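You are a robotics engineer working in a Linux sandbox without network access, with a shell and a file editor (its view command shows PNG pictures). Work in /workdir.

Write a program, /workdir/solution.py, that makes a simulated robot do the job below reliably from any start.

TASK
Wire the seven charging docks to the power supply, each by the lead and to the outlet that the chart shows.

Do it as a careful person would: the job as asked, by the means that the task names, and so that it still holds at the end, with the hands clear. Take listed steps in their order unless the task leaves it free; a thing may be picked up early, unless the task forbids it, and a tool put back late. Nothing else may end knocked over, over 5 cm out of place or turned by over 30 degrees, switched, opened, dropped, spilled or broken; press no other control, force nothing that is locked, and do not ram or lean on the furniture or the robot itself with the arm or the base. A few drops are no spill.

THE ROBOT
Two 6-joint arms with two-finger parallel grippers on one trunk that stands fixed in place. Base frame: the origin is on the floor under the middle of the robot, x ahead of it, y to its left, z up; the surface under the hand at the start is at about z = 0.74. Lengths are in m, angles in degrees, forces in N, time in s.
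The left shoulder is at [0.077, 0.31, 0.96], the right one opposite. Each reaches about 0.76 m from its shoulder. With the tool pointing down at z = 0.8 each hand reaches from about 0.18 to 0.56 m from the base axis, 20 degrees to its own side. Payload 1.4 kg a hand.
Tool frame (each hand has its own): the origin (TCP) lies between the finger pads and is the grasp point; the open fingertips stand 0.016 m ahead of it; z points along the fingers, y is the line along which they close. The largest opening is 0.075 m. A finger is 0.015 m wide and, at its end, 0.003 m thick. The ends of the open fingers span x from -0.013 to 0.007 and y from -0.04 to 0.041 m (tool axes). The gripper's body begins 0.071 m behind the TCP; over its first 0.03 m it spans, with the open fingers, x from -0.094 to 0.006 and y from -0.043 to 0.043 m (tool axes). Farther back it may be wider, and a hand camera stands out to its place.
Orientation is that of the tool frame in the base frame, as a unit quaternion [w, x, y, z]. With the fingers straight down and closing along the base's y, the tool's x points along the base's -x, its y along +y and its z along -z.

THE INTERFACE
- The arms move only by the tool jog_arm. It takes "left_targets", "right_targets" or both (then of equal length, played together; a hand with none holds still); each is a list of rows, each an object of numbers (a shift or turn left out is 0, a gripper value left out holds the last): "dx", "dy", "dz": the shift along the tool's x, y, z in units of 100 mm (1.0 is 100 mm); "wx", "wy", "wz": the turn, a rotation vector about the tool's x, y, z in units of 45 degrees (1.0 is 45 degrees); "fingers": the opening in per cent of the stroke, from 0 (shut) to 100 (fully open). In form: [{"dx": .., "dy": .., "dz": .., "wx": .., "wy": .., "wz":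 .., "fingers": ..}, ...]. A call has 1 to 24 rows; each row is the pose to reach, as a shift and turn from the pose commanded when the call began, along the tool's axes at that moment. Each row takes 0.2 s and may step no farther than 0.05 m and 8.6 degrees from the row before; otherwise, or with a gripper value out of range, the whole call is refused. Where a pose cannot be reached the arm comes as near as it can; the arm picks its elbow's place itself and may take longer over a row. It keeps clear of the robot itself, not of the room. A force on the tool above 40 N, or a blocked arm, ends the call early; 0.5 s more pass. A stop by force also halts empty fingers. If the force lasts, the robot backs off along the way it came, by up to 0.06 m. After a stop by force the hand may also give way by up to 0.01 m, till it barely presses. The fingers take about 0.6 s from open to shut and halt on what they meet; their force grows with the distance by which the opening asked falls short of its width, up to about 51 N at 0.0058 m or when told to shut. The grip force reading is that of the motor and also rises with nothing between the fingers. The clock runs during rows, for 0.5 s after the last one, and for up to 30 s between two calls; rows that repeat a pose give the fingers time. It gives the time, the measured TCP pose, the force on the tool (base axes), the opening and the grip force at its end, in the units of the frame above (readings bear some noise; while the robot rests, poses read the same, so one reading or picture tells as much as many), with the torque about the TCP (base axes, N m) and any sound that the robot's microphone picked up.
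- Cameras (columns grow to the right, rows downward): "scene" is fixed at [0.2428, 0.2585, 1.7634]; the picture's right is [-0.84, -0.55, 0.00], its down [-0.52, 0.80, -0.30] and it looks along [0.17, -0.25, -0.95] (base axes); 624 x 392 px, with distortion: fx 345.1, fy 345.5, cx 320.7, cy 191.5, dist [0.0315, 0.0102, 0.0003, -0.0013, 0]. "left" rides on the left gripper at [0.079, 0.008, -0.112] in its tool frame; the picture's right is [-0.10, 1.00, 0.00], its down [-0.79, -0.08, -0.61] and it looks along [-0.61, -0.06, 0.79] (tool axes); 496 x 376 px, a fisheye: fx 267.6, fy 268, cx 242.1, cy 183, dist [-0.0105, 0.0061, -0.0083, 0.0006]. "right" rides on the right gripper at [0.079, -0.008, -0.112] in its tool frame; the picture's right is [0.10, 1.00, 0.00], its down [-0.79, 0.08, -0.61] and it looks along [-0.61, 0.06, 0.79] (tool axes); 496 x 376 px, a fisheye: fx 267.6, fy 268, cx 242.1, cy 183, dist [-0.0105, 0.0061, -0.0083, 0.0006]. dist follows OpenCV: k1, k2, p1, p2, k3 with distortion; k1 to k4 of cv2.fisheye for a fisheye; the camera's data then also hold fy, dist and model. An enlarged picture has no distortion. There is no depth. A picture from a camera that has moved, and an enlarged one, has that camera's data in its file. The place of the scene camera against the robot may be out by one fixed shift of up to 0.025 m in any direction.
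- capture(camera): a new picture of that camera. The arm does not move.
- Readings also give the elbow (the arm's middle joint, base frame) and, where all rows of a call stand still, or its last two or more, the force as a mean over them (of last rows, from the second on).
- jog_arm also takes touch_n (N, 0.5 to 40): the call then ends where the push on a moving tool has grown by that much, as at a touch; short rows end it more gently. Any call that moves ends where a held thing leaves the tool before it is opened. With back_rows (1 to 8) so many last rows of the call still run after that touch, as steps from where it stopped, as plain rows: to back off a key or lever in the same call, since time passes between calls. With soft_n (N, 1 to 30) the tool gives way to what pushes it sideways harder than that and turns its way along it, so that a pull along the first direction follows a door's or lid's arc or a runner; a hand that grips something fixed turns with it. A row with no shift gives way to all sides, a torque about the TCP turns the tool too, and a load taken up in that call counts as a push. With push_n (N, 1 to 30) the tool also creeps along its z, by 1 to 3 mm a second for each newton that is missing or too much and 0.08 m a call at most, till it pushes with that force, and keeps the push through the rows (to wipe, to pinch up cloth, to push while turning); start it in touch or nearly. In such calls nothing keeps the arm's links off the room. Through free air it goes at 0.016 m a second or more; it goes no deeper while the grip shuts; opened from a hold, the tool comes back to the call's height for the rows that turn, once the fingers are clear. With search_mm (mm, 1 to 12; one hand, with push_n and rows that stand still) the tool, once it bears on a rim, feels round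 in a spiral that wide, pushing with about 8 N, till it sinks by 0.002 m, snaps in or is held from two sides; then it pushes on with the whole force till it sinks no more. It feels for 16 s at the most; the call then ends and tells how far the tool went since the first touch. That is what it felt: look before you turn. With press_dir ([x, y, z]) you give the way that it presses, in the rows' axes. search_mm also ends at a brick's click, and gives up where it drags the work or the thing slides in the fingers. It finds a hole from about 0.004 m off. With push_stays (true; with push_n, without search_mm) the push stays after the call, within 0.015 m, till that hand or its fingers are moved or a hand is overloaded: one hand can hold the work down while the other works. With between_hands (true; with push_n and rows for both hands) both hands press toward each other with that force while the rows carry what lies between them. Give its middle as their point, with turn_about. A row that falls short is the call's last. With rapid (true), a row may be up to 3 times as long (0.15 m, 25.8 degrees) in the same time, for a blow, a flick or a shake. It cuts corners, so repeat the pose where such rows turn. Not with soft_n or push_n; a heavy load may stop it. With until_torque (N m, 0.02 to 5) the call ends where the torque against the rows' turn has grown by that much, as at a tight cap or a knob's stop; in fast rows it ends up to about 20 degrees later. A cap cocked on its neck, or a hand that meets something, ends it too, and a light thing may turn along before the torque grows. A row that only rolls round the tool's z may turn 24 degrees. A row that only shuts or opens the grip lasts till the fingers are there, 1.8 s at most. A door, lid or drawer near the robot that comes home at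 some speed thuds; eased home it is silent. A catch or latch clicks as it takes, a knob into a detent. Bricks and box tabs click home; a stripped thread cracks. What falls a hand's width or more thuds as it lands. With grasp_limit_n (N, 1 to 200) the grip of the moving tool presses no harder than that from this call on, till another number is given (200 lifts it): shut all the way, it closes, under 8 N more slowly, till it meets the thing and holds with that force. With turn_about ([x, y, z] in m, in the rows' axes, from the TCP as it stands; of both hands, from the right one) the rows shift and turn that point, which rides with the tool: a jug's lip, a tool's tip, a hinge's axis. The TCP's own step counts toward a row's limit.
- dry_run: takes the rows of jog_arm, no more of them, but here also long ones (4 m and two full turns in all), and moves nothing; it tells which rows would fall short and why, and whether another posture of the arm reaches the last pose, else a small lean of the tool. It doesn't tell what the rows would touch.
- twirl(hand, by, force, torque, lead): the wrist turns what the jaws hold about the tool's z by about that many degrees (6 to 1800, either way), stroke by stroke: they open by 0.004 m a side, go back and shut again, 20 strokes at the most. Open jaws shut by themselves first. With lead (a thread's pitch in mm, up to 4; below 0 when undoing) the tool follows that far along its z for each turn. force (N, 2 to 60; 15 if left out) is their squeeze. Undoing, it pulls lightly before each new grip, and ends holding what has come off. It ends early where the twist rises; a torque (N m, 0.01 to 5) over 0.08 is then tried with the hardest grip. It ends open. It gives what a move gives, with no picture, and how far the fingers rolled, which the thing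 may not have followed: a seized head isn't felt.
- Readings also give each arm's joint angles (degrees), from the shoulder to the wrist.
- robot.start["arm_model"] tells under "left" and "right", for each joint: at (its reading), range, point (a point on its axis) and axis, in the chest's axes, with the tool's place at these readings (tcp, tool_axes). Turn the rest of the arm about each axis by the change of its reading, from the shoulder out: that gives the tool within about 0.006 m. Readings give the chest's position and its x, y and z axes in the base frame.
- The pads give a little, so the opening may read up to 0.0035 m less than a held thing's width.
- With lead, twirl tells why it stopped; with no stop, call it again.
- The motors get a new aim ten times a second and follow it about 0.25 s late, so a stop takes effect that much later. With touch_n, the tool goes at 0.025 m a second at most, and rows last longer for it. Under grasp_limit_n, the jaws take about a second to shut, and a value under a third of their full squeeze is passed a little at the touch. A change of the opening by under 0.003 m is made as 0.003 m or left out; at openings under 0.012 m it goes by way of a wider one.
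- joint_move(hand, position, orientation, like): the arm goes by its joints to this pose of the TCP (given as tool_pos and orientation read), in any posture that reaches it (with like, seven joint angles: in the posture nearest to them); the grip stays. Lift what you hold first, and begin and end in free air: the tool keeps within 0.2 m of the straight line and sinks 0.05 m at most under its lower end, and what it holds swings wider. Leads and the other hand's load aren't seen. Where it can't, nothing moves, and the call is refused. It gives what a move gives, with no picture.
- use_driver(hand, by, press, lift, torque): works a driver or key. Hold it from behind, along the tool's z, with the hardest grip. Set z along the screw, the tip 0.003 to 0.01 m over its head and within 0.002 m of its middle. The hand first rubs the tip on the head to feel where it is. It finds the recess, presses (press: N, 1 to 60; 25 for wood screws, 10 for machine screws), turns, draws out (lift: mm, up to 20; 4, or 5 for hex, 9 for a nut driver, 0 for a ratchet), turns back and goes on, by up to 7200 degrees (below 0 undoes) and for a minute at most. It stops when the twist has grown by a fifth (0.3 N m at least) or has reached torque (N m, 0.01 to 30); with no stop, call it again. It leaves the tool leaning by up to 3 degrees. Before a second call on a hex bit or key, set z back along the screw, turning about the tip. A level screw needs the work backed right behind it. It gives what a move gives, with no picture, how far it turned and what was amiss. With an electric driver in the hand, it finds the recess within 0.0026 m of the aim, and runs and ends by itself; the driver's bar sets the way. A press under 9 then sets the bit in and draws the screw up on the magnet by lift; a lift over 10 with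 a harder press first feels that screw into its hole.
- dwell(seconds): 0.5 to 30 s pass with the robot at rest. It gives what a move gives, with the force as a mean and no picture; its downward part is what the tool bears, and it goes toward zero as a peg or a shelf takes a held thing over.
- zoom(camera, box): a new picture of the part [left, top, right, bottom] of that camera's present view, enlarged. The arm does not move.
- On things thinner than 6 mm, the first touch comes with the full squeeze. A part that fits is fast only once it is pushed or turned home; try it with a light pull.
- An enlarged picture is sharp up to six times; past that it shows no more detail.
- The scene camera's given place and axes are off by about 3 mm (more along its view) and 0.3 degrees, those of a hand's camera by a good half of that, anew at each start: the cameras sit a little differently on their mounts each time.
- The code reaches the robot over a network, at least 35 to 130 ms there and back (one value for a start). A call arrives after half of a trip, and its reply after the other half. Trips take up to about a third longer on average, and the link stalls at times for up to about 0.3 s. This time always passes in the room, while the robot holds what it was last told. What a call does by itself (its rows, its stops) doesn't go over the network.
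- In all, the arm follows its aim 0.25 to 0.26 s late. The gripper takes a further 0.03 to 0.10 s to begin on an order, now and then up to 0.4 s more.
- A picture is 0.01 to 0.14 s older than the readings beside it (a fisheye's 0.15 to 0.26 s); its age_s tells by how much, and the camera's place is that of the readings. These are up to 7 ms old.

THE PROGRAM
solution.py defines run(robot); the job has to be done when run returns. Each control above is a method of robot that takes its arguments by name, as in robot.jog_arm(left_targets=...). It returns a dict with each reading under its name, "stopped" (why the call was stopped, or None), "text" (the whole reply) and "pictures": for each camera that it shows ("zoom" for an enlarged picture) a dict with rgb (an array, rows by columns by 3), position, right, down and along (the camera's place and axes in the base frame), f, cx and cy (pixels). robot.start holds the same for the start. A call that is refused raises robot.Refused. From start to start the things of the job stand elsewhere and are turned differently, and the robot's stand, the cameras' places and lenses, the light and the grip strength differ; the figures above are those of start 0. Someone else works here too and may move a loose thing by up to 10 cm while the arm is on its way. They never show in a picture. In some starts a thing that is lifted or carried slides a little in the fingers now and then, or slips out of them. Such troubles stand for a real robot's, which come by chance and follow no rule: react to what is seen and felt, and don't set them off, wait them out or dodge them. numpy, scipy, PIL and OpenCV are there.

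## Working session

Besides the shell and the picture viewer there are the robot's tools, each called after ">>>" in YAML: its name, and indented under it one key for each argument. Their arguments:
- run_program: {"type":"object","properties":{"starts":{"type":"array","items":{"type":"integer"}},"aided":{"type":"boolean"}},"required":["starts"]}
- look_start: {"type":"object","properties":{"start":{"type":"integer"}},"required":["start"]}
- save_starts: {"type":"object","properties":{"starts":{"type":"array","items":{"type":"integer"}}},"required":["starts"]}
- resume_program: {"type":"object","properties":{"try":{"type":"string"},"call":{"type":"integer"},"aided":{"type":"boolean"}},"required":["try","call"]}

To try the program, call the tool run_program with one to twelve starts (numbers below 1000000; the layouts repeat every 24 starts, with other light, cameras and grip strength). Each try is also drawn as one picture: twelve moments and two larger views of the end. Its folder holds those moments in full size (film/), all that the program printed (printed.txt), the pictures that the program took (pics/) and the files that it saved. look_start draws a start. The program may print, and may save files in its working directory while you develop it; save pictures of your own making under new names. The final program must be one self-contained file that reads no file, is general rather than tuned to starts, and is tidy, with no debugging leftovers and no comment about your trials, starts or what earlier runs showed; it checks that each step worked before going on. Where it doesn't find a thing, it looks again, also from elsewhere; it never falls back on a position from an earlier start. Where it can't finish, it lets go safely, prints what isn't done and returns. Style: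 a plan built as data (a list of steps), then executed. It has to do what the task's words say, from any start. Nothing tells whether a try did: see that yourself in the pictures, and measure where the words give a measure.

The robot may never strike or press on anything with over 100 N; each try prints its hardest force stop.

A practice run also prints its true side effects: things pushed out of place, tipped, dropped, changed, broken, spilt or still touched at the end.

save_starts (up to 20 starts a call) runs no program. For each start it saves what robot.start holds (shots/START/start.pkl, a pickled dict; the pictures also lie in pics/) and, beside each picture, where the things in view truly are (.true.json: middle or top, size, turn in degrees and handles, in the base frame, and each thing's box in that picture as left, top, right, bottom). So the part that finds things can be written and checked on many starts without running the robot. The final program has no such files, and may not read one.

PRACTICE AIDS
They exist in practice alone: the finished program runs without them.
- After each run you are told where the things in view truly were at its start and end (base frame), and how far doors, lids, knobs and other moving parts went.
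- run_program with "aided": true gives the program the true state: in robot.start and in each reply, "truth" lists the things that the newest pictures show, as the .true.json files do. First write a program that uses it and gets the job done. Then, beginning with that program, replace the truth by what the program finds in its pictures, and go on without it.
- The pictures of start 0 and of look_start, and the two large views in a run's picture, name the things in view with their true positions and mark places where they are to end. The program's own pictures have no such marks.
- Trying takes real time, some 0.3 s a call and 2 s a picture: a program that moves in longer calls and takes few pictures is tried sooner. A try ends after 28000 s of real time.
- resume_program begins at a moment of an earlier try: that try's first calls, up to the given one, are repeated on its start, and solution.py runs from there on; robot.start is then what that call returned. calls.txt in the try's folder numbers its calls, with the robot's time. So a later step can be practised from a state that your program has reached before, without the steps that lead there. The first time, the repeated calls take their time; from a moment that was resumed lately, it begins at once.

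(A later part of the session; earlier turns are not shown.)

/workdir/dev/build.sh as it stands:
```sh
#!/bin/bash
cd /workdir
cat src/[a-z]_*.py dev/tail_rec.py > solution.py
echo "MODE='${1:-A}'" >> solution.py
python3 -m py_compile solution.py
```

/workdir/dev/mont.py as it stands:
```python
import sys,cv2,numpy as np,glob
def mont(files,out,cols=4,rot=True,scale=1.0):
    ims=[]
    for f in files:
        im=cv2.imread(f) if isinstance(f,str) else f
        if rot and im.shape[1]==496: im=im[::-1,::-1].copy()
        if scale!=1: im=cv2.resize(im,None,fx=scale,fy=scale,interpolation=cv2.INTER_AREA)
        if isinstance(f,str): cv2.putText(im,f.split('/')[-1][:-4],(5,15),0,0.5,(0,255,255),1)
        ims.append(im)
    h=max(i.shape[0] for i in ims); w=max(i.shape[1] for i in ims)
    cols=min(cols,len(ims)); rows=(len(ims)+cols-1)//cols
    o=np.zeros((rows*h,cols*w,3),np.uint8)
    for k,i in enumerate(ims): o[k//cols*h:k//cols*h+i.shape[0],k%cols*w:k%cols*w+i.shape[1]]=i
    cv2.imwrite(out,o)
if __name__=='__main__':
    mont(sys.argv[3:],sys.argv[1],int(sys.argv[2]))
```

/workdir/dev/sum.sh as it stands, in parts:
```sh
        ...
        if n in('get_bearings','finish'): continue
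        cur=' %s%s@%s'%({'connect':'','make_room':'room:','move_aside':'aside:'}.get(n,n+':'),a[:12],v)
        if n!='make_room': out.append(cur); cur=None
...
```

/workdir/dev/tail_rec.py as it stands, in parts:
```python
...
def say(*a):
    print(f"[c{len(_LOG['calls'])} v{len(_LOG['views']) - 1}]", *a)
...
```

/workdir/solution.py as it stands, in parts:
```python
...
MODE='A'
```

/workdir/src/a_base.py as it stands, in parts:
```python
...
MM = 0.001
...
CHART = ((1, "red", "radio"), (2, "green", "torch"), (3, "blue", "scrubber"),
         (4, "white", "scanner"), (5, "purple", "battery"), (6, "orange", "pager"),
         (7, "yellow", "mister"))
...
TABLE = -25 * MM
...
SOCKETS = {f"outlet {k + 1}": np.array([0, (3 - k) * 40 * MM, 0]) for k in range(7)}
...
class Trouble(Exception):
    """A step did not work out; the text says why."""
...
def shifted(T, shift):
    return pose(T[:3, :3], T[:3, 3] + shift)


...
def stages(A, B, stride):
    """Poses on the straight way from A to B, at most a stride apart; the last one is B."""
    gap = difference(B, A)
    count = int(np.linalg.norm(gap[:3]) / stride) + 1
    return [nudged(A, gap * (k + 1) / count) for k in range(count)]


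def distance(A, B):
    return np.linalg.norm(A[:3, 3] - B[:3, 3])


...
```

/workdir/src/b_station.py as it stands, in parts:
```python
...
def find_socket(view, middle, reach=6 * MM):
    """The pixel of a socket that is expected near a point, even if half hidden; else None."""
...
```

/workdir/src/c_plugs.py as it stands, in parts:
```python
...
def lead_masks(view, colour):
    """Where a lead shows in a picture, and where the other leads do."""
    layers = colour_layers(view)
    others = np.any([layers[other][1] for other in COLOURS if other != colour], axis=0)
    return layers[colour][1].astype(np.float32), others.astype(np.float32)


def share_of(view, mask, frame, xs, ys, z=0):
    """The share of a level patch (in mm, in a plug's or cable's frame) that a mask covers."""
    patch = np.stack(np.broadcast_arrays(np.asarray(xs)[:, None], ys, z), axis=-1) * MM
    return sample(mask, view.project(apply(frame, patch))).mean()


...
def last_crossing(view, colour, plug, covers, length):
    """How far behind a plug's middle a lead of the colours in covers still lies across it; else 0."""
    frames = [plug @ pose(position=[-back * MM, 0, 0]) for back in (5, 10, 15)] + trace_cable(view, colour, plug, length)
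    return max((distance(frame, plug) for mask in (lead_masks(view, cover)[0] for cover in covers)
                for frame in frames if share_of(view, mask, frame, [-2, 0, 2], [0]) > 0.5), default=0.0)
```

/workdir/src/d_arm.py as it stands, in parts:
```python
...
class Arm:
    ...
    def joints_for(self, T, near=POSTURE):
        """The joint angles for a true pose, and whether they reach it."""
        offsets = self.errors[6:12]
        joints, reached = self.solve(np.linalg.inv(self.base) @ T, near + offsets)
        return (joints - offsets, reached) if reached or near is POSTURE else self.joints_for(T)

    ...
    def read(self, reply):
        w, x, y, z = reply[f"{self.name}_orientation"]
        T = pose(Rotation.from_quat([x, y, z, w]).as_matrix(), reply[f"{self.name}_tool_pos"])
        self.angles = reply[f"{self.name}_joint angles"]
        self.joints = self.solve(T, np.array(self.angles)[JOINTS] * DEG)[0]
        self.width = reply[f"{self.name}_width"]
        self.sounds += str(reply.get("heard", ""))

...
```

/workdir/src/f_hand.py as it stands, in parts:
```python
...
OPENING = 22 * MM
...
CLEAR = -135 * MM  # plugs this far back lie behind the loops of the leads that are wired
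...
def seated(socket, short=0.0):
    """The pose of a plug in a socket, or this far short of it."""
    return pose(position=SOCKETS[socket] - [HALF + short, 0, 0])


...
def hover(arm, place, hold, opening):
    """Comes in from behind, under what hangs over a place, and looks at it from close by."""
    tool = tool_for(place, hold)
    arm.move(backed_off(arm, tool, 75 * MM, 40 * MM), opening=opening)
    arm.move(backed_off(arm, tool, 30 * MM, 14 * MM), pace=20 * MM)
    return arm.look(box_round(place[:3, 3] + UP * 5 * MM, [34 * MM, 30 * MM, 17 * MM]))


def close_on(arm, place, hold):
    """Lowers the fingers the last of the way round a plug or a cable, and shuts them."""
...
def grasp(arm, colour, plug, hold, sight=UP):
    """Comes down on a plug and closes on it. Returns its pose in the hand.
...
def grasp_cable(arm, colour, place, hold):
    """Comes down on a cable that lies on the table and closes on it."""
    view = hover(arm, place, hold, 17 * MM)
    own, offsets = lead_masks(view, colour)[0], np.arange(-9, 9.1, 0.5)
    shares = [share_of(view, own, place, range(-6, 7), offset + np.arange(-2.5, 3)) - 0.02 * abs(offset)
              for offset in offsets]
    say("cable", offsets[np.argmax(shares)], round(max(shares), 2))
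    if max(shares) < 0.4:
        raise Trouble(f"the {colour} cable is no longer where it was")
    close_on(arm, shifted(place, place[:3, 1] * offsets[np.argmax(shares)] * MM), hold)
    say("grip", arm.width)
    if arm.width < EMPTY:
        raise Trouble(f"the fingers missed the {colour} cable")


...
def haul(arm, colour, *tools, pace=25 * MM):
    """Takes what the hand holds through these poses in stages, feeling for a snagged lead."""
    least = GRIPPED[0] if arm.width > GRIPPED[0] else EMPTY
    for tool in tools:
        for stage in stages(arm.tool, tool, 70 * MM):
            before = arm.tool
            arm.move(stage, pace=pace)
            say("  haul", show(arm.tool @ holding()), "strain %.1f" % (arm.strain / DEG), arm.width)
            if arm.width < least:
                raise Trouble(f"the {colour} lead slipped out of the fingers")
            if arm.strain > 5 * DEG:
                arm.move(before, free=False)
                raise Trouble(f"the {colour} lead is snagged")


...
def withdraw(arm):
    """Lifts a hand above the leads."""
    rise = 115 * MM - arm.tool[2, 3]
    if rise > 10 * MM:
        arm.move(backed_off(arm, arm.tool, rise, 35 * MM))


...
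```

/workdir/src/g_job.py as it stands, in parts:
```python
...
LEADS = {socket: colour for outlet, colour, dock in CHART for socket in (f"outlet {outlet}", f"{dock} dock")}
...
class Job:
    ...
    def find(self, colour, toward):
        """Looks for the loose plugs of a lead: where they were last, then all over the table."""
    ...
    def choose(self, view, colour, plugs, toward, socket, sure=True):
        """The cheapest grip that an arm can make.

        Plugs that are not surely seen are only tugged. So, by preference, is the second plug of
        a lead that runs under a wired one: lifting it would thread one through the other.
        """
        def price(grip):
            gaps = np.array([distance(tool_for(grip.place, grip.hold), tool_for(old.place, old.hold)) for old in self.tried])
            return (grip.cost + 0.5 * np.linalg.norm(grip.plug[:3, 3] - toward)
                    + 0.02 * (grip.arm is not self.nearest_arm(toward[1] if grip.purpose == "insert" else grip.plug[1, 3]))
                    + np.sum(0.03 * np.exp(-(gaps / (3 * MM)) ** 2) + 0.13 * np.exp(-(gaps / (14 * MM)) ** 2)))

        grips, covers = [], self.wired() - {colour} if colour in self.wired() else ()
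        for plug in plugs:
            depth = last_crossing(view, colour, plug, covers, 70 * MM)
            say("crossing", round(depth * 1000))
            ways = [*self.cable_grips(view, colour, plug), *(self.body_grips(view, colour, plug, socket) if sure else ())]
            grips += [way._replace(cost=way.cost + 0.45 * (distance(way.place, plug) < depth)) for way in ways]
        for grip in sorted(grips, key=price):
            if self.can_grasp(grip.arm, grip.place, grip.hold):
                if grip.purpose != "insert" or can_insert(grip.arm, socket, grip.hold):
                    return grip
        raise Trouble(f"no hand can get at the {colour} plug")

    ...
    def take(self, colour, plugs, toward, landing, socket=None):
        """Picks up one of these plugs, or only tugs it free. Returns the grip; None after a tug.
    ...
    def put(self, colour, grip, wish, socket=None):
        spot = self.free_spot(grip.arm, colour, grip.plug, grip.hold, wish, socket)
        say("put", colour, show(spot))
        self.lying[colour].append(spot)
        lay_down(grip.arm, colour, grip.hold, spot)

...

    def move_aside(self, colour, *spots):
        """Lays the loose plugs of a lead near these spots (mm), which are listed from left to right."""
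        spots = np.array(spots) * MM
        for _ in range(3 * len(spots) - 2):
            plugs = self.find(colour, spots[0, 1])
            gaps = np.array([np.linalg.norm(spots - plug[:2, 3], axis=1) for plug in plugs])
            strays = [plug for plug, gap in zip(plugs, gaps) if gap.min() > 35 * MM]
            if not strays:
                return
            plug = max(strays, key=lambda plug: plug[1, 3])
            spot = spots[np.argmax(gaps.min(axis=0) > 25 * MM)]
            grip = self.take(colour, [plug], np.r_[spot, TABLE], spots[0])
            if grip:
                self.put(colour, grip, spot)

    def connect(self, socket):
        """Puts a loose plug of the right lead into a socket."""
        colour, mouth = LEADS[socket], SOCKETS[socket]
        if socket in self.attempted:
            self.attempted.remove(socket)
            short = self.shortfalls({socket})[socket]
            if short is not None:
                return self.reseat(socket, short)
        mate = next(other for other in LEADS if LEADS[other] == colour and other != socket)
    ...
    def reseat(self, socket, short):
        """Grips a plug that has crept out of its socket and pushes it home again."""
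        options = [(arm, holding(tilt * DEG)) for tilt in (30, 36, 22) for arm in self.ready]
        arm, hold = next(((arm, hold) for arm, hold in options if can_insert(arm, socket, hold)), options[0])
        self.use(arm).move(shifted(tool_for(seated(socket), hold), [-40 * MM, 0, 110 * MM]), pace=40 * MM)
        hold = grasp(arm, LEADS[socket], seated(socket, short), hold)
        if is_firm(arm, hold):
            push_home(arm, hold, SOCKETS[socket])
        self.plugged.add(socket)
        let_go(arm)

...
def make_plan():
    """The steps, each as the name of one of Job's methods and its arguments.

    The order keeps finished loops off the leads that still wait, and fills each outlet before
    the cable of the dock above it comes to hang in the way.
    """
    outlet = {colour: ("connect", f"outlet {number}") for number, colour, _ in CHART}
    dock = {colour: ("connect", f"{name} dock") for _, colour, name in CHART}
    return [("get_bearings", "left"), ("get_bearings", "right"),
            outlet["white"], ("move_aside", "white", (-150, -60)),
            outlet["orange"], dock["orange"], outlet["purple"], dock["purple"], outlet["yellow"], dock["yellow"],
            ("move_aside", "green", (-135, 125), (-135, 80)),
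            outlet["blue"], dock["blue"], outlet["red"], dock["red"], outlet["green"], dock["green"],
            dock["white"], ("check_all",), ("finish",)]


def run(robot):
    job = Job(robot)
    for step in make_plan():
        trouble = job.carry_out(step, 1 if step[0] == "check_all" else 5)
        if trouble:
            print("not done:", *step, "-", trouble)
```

```bash
cd /workdir; ls shots | head -30; ls runs | tail -12; cat dev/lay.py; cat dev/vw.py; dev/sum.sh 016; dev/sum.sh 018
```

```text
0
1
10
11
12
13
14
15
16
17
18
19
2
20
21
22
23
3
4
5
6
7
8
9
016_start22
016_start7
017_start11
017_start14
017_start18
017_start9
018_start25
018_start27
018_start28
018_start29
018_start32
018_start34
import sys; sys.path.insert(0,'/workdir/dev')
import cv2,glob,json,pickle,numpy as np
from mont import mont
ims=[]
for s in range(24):
    st=pickle.load(open(f'/workdir/shots/{s}/start.pkl','rb')); p=st['pictures']['scene']
    R=np.array([p['right'],p['down'],p['along']],float); K=np.array([[p['f'],0,p['cx']],[0,p.get('fy',p['f']),p['cy']],[0,0,1]])
    xs=np.arange(0.62,0.17,-0.0018); ys=np.arange(0.40,-0.58,-0.0018)
    P=np.stack(np.broadcast_arrays(xs[:,None],ys,0.745),-1).reshape(-1,3)
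    uv=cv2.projectPoints((P-np.array(p['position']))@R.T,np.zeros(3),np.zeros(3),K,np.array(p['dist'],float))[0].reshape(len(xs),len(ys),2).astype(np.float32)
    im=cv2.remap(np.ascontiguousarray(p['rgb'][:,:,::-1]),uv,None,cv2.INTER_CUBIC); im=np.clip(im*1.25,0,255).astype(np.uint8)
    cv2.putText(im,str(s),(5,20),0,0.7,(0,255,255),2); ims.append(im)
mont(ims,'/workdir/v/a.png',4,rot=False)
exec(open('/workdir/dev/off.py').read())
ims=[]
for a in sys.argv[2:]:
    if 'start' in a: r=Run(a); continue
    im=cv2.imread(r.files[int(a)])[::-1,::-1].copy()
    cv2.putText(im,r.dir.split('/')[-1]+' v'+a+' '+r.views[int(a)]['tag'].split('/')[-1],(5,15),0,0.5,(0,255,255),1); ims.append(im)
mont(ims,'/workdir/v/a.png',int(sys.argv[1]),rot=False)
## 016_start13 MODE A
 o1@19+DRAW. radio@25. o2@31+DRAW. torch@37. o4@43[v44 right arm was stopped on its way] o4@44[v45 right arm was stopped on its way] o4@45[v46 right arm was stopped on its way] o4@46[v47 right arm was stopped on its way] o4@47[v48 right arm was stopped on its way]
  not done: connect outlet 4 - the right arm was stopped on its way scanner@48[v49 right arm was stopped on its way] scanner@49[v50 right arm was stopped on its way] scanner@50[v51 right arm was stopped on its way] scanner@51[v51 right arm was stopped on its way] scanner@51[v52 right arm was stopped on its way]
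  not done: connect scanner dock - the right arm was stopped on its way o3@52+DRAW[v56 blue lead is snagged] o3@56. scrubber@62+put+tug. o6@75. pager@81. o7@87+put. mister@97+put+tug. o5@110+DRAW. battery@116. check_all:@122 o4@126[v127 right arm was stopped on its way] o4@127[v128 right arm was stopped on its way] scanner@128[v129 right arm was stopped on its way] scanner@129[v130 right arm was stopped on its way] o4@134[v135 right arm was stopped on its way] o4@135[v136 right arm was stopped on its way] scanner@136[v137 right arm was stopped on its way] scanner@137[v138 right arm was stopped on its way] o4@142[v143 right arm was stopped on its way] o4@143+DRAW[v152 right arm was stopped on its way] scanner@152+tug[v155 white cable is no longer where it was] scanner@155+tug[v161 white is no longer where it was][v165 these may not be right: outlet 4, scanne]
  not done: check_all - these may not be right: outlet 4, scanner dock
## 016_start2 MODE A
 o1@19. radio@25. o2@31. torch@37[v43 green has shifted in fingers] torch@43. o4@49. scanner@55. o3@61+tug. scrubber@70. o6@76+DRAW. pager@82.. o7@89+tug+tug+put+DRAW. mister@105+tug. o5@114+DRAW.. battery@121. check_all:@127
## 016_start22 MODE A
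 o1@19+DRAW. radio@25. o2@31. torch@37. o4@43. scanner@49. o3@55+tug+DRAW.. scrubber@65. o6@71+DRAW. pager@77. o7@83+tug+DRAW. mister@92+tug. o5@101. battery@107. check_all:@113
## 016_start7 MODE A
 o1@19. radio@25. o2@31+DRAW. torch@37[v43 green has shifted in fingers] torch@43. o4@49. scanner@55[v59 white sits badly in fingers] scanner@59[v63 white sits badly in fingers] scanner@63+put[v71 white sits badly in fingers] scanner@71. o3@77+DRAW.. scrubber@84. o6@90. pager@96. o7@102+tug+put. mister@115. o5@121. battery@127. check_all:@133
## 018_start25 MODE A
 o4@15~. aside:white -150 -@21+put o6@25. pager@31. o5@37. battery@43. o7@49+DRAW. mister@55+put~. aside:green -135 1@65+DRAW+put+wide+put o3@74~. scrubber@80~. o1@86~. radio@92[v96 left arm does not reach there] radio@96+put. o2@107. torch@113. scanner@119[v146 no loose white is in sight] scanner@146[v155 no hand can get at white] scanner@155[v182 no loose white is in sight] scanner@182[v209 no loose white is in sight] scanner@209+tug[v222 white lead is snagged]
  not done: connect scanner dock - the white lead is snagged check_all:@222 reseat:o2 np.float6@226 scanner@227[v254 no loose white is in sight] scanner@254[v281 no loose white is in sight] reseat:o2 np.float6@285 scanner@286+tug[v299 white lead is snagged] scanner@299[v326 no loose white is in sight] reseat:o2 np.float6@330 scanner@331[v358 no loose white is in sight] scanner@358+tug[v374 white lead is snagged][v378 these may not be right: outlet 2, outlet]
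  not done: check_all - these may not be right: outlet 2, outlet 4, scanner dock
## 018_start27 MODE A
 o4@19. aside:white -150 -@25+put o6@29. pager@35. o5@41+tug. battery@50+tug[v53 fingers missed purple cable] battery@53+tug. o7@62~. mister@68~. aside:green -135 1@74+put+DRAW+put o3@83~. scrubber@89~. o1@95~. radio@101. o2@107. torch@113+tug. scanner@122. check_all:@128
## 018_start28 MODE A
 o4@19~. aside:white -150 -@25+put o6@29. pager@35. o5@41. battery@47. o7@53~. mister@59~. aside:green -135 1@65+tug+DRAW+put o3@73~. scrubber@79~. o1@85~. radio@91. o2@97+put. torch@107. scanner@113+put. check_all:@124
## 018_start29 MODE A
 o4@19~[v25 white has shifted in fingers] o4@25~. aside:white -150 -@32+put o6@36. pager@42. o5@48. battery@54. o7@60~. mister@66~. aside:green -135 1@72+put+tug+put o3@84+put+DRAW. scrubber@94. o1@100. radio@106. o2@112+tug[v118 fingers missed green] o2@118+tug. torch@127+tug. scanner@136+tug[v139 white lead is snagged] scanner@139+tug[v144 white cable is no longer where it was] scanner@144+tug[v149 white cable is no longer where it was] scanner@149+tug[v154 white lead is snagged] scanner@154[v157 fingers missed white]
  not done: connect scanner dock - the fingers missed the white plug check_all:@157 scanner@161[v166 fingers missed white] scanner@166[v169 fingers missed white] scanner@173[v176 fingers missed white] scanner@176+tug[v181 white lead is snagged] scanner@185+tug[v190 white cable is no longer where it was] scanner@190+tug[v201 white cable is no longer where it was][v205 these may not be right: scanner dock]
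  not done: check_all - these may not be right: scanner dock
## 018_start32 MODE A
 o4@19~. aside:white -150 -@25+put o6@29. pager@35. o5@41. battery@47. o7@53+DRAW. mister@59. aside:green -135 1@65+tug+DRAW+put+put o3@77~. scrubber@83~. o1@89~. radio@95. o2@101. torch@107. scanner@113+tug[v116 white cable is no longer where it was] scanner@116+tug[v119 white cable is no longer where it was] scanner@119.....[v129 white does not go into scanner dock] scanner@129. check_all:@139 reseat:o7 np.float6@144[v145 yellow is no longer where it was] reseat:o7 np.float6@145[v146 yellow is no longer where it was] reseat:battery np.f@146 reseat:o7 0.003@153[v154 yellow is no longer where it was] reseat:o7 0.003@154[v155 yellow is no longer where it was] reseat:o7 0.003@161[v162 yellow is no longer where it was] reseat:o7 0.003@162[v163 yellow is no longer where it was][v169 these may not be right: outlet 7]
  not done: check_all - these may not be right: outlet 7
## 018_start34 MODE A
 o4@19. aside:white -150 -@25+put o6@29. pager@35.. o5@42+DRAW. battery@48+tug[v51 purple lead is snagged] battery@51. o7@57~. mister@63~. aside:green -135 1@69+put+tug+put+put o3@84~. scrubber@90~. o1@96. radio@102. o2@108. torch@114. scanner@120+tug[v123 white lead is snagged] scanner@123. check_all:@129 reseat:o6 np.float6@133
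```

View /workdir/start0/pics/000_scene.png

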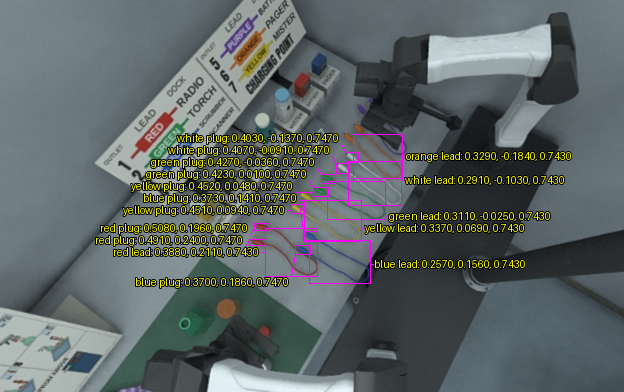

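```bash
cd /workdir; python3 dev/lay.py; python3 -c "
import cv2; im=cv2.imread('/workdir/v/a.png'); print(im.shape)"; cp v/a.png v/lay.png
```

```text
(1500, 2180, 3)
```

View /workdir/v/lay.png

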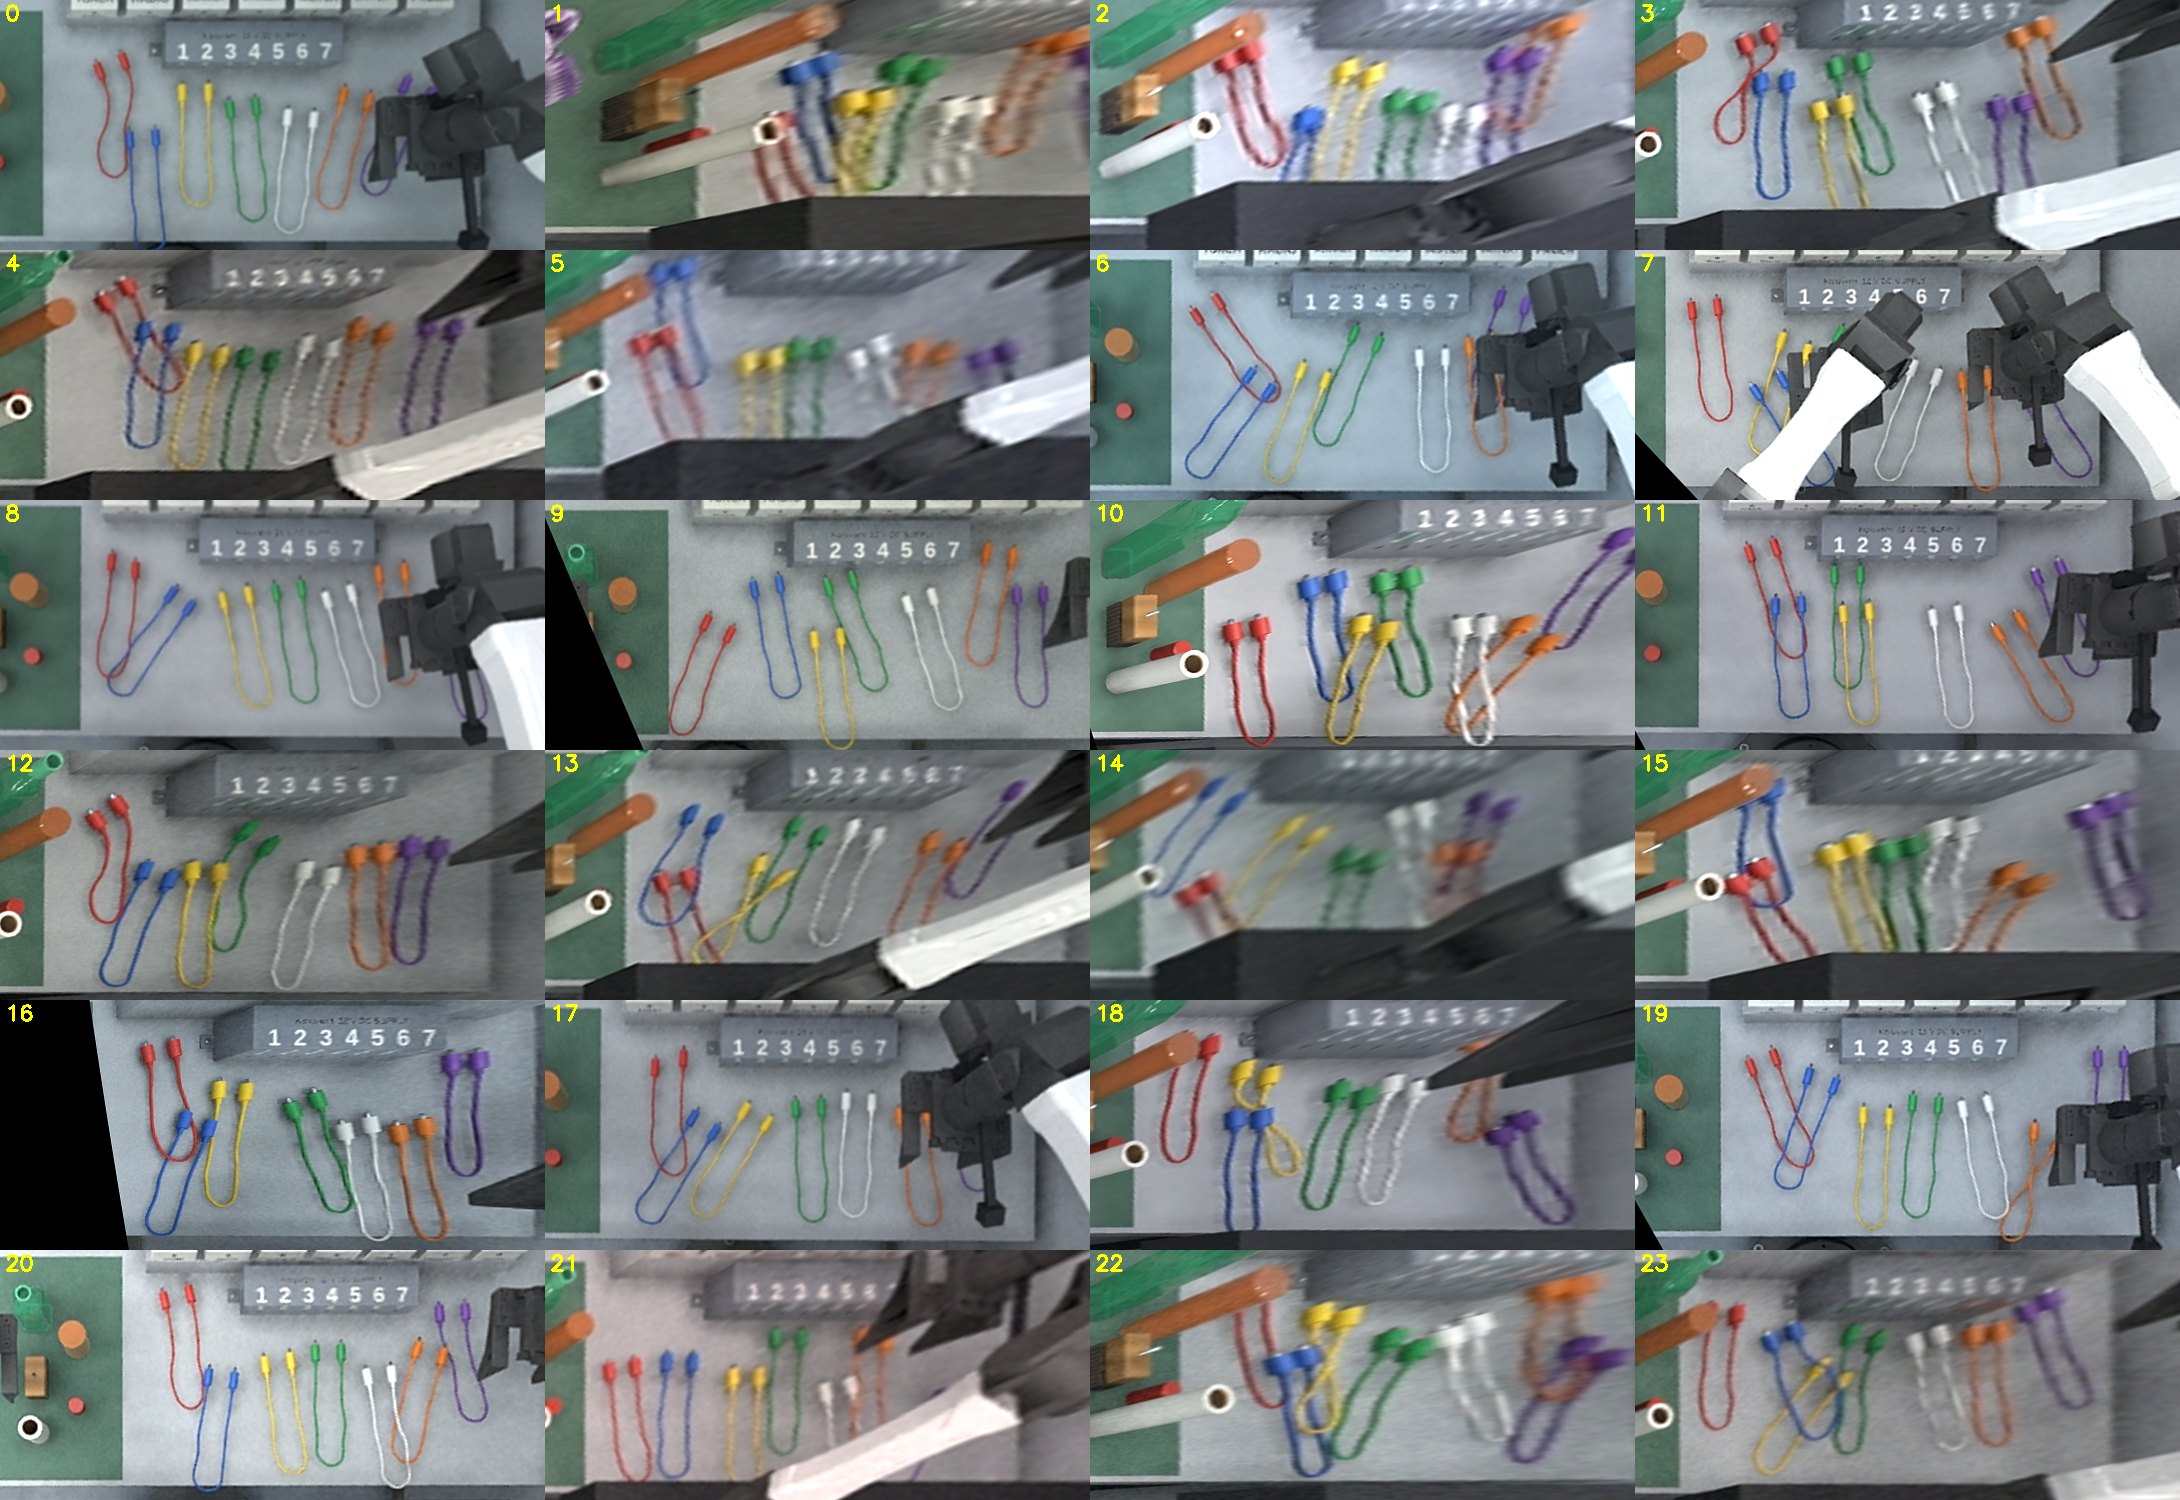

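```bash
cd /workdir; cp -r src src_old18; python3 - <<'P'
import re
p='src/g_job.py'; s=open(p).read()
def rep(a,b):
    global s
    assert s.count(a)==1,(s.count(a),a)
    s=s.replace(a,b)
rep('''            depth = last_crossing(view, colour, plug, covers, 70 * MM)
            say("crossing", round(depth * 1000))
''','''            depth, drag = last_crossing(view, colour, plug, covers, 125 * MM), 2 * abs(plug[1, 3] - toward[1])
            say("crossing", round(depth * 1000))
''')
rep("way.cost + 0.45 * (distance(way.place, plug) < depth)","way.cost + drag * (distance(way.place, plug) < depth)")
a=s.index("    def move_aside("); b=s.index("    def connect(")
s=s[:a]+'''    def move_back(self, colour):
        """Lays the plugs of a lead behind the place where the loops of other leads will lie."""
        for _ in range(3):
            plug = max(self.find(colour, 0), key=lambda plug: plug[0, 3])
            if plug[0, 3] < CLEAR + 25 * MM:
                return
            wish = np.array([CLEAR - 10 * MM, plug[1, 3]])
            grip = self.take(colour, [plug], np.r_[wish, TABLE], wish)
            if grip:
                self.put(colour, grip, wish)

'''+s[b:]
rep('''        hold = grasp(arm, LEADS[socket], seated(socket, short), hold)
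''','''        if find_socket(hover(arm, seated(socket), hold, OPENING), SOCKETS[socket]) is not None:
            withdraw(arm)
            self.plugged.discard(socket)
            return self.connect(socket)
        hold = grasp(arm, LEADS[socket], seated(socket, short), hold)
''')
a=s.index("    outlet = {colour:"); b=s.index("def run(")
s=s[:a]+'''    sockets = {colour: (f"outlet {number}", f"{dock} dock") for number, colour, dock in CHART}
    order = ("red", "green", "white", "orange", "purple", "yellow", "blue")
    return [("get_bearings", "left"), ("get_bearings", "right"),
            *([("move_back", "blue"), ("move_back", "yellow")] if MODE == "B" else []),
            *(("connect", socket) for colour in order for socket in sockets[colour]),
            ("check_all",), ("finish",)]


'''+s[b:]
open(p,'w').write(s)

p='src/f_hand.py'; s=open(p).read()
rep('''    own, offsets = lead_masks(view, colour)[0], np.arange(-9, 9.1, 0.5)
''','''    (own, others), offsets = lead_masks(view, colour), np.arange(-9, 9.1, 0.5)
''')
rep('''    if max(shares) < 0.4:
        raise Trouble(f"the {colour} cable is no longer where it was")
    close_on(arm, shifted(place, place[:3, 1] * offsets[np.argmax(shares)] * MM), hold)
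''','''    if max(shares) > 0.4:
        place = shifted(place, place[:3, 1] * offsets[np.argmax(shares)] * MM)
    elif colour != "white" or share_of(view, others, place, range(-6, 7), range(-6, 7)) > 0.1:
        raise Trouble(f"the {colour} cable is no longer where it was")
    close_on(arm, place, hold)
''')
rep('''    """Comes down on a cable that lies on the table and closes on it."""''','''    """Comes down on a cable and closes on it. The white one may not show in the hand's shade."""''')
rep('''        for stage in stages(arm.tool, tool, 70 * MM):
            before = arm.tool
''','''        for stage in stages(arm.tool, tool, 70 * MM):
            if not arm.joints_for(stage)[1] and tool is not tools[-1]:
                continue
            before = arm.tool
''')
open(p,'w').write(s)
P
sed -i "s/'move_aside':'aside:'/'move_back':'back:'/" dev/sum.sh
dev/build.sh A; grep -n "def find" -A14 src/g_job.py | head -30
```

```text
70:    def find(self, colour, toward):
71-        """Looks for the loose plugs of a lead: where they were last, then all over the table."""
72-        known = [plug[1, 3] for plug in self.lying[colour]] or [toward]
73-        hint = np.mean([y for y in known if abs(y - known[-1]) < 120 * MM])
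74-        arm = self.nearest_arm(toward)
75-        sweep = np.arange(-300, 301, 100) * MM + next(self.stagger)
76-        for y in dict.fromkeys([hint, toward, *sorted(sweep, key=lambda y: abs(y - hint))]):
77-            seen = (self.survey(y, [colour], arm) or self.survey(y, [colour], arm, -140 * MM, 12 * DEG)
78-                    or self.inspect(arm, colour, plug_pose(-60 * MM, y, TABLE + RADIUS, 0))[0])
79-            if seen:
80-                return seen
81-        raise Trouble(f"no loose {colour} plug is in sight")
82-
83-    def inspect(self, arm, colour, plug):
84-        """Looks down on a plug and its cable from close by. Returns the plugs there and the picture."""
```

```bash
cd /workdir; python3 - <<'P'
p='src/g_job.py'; s=open(p).read()
s=s.replace('''            plug = max(self.find(colour, 0), key=lambda plug: plug[0, 3])
''','''            plug = max(self.find(colour, 150 * MM), key=lambda plug: plug[0, 3])
''')
open(p,'w').write(s)
P
dev/build.sh A
```

```text
(no output)
```

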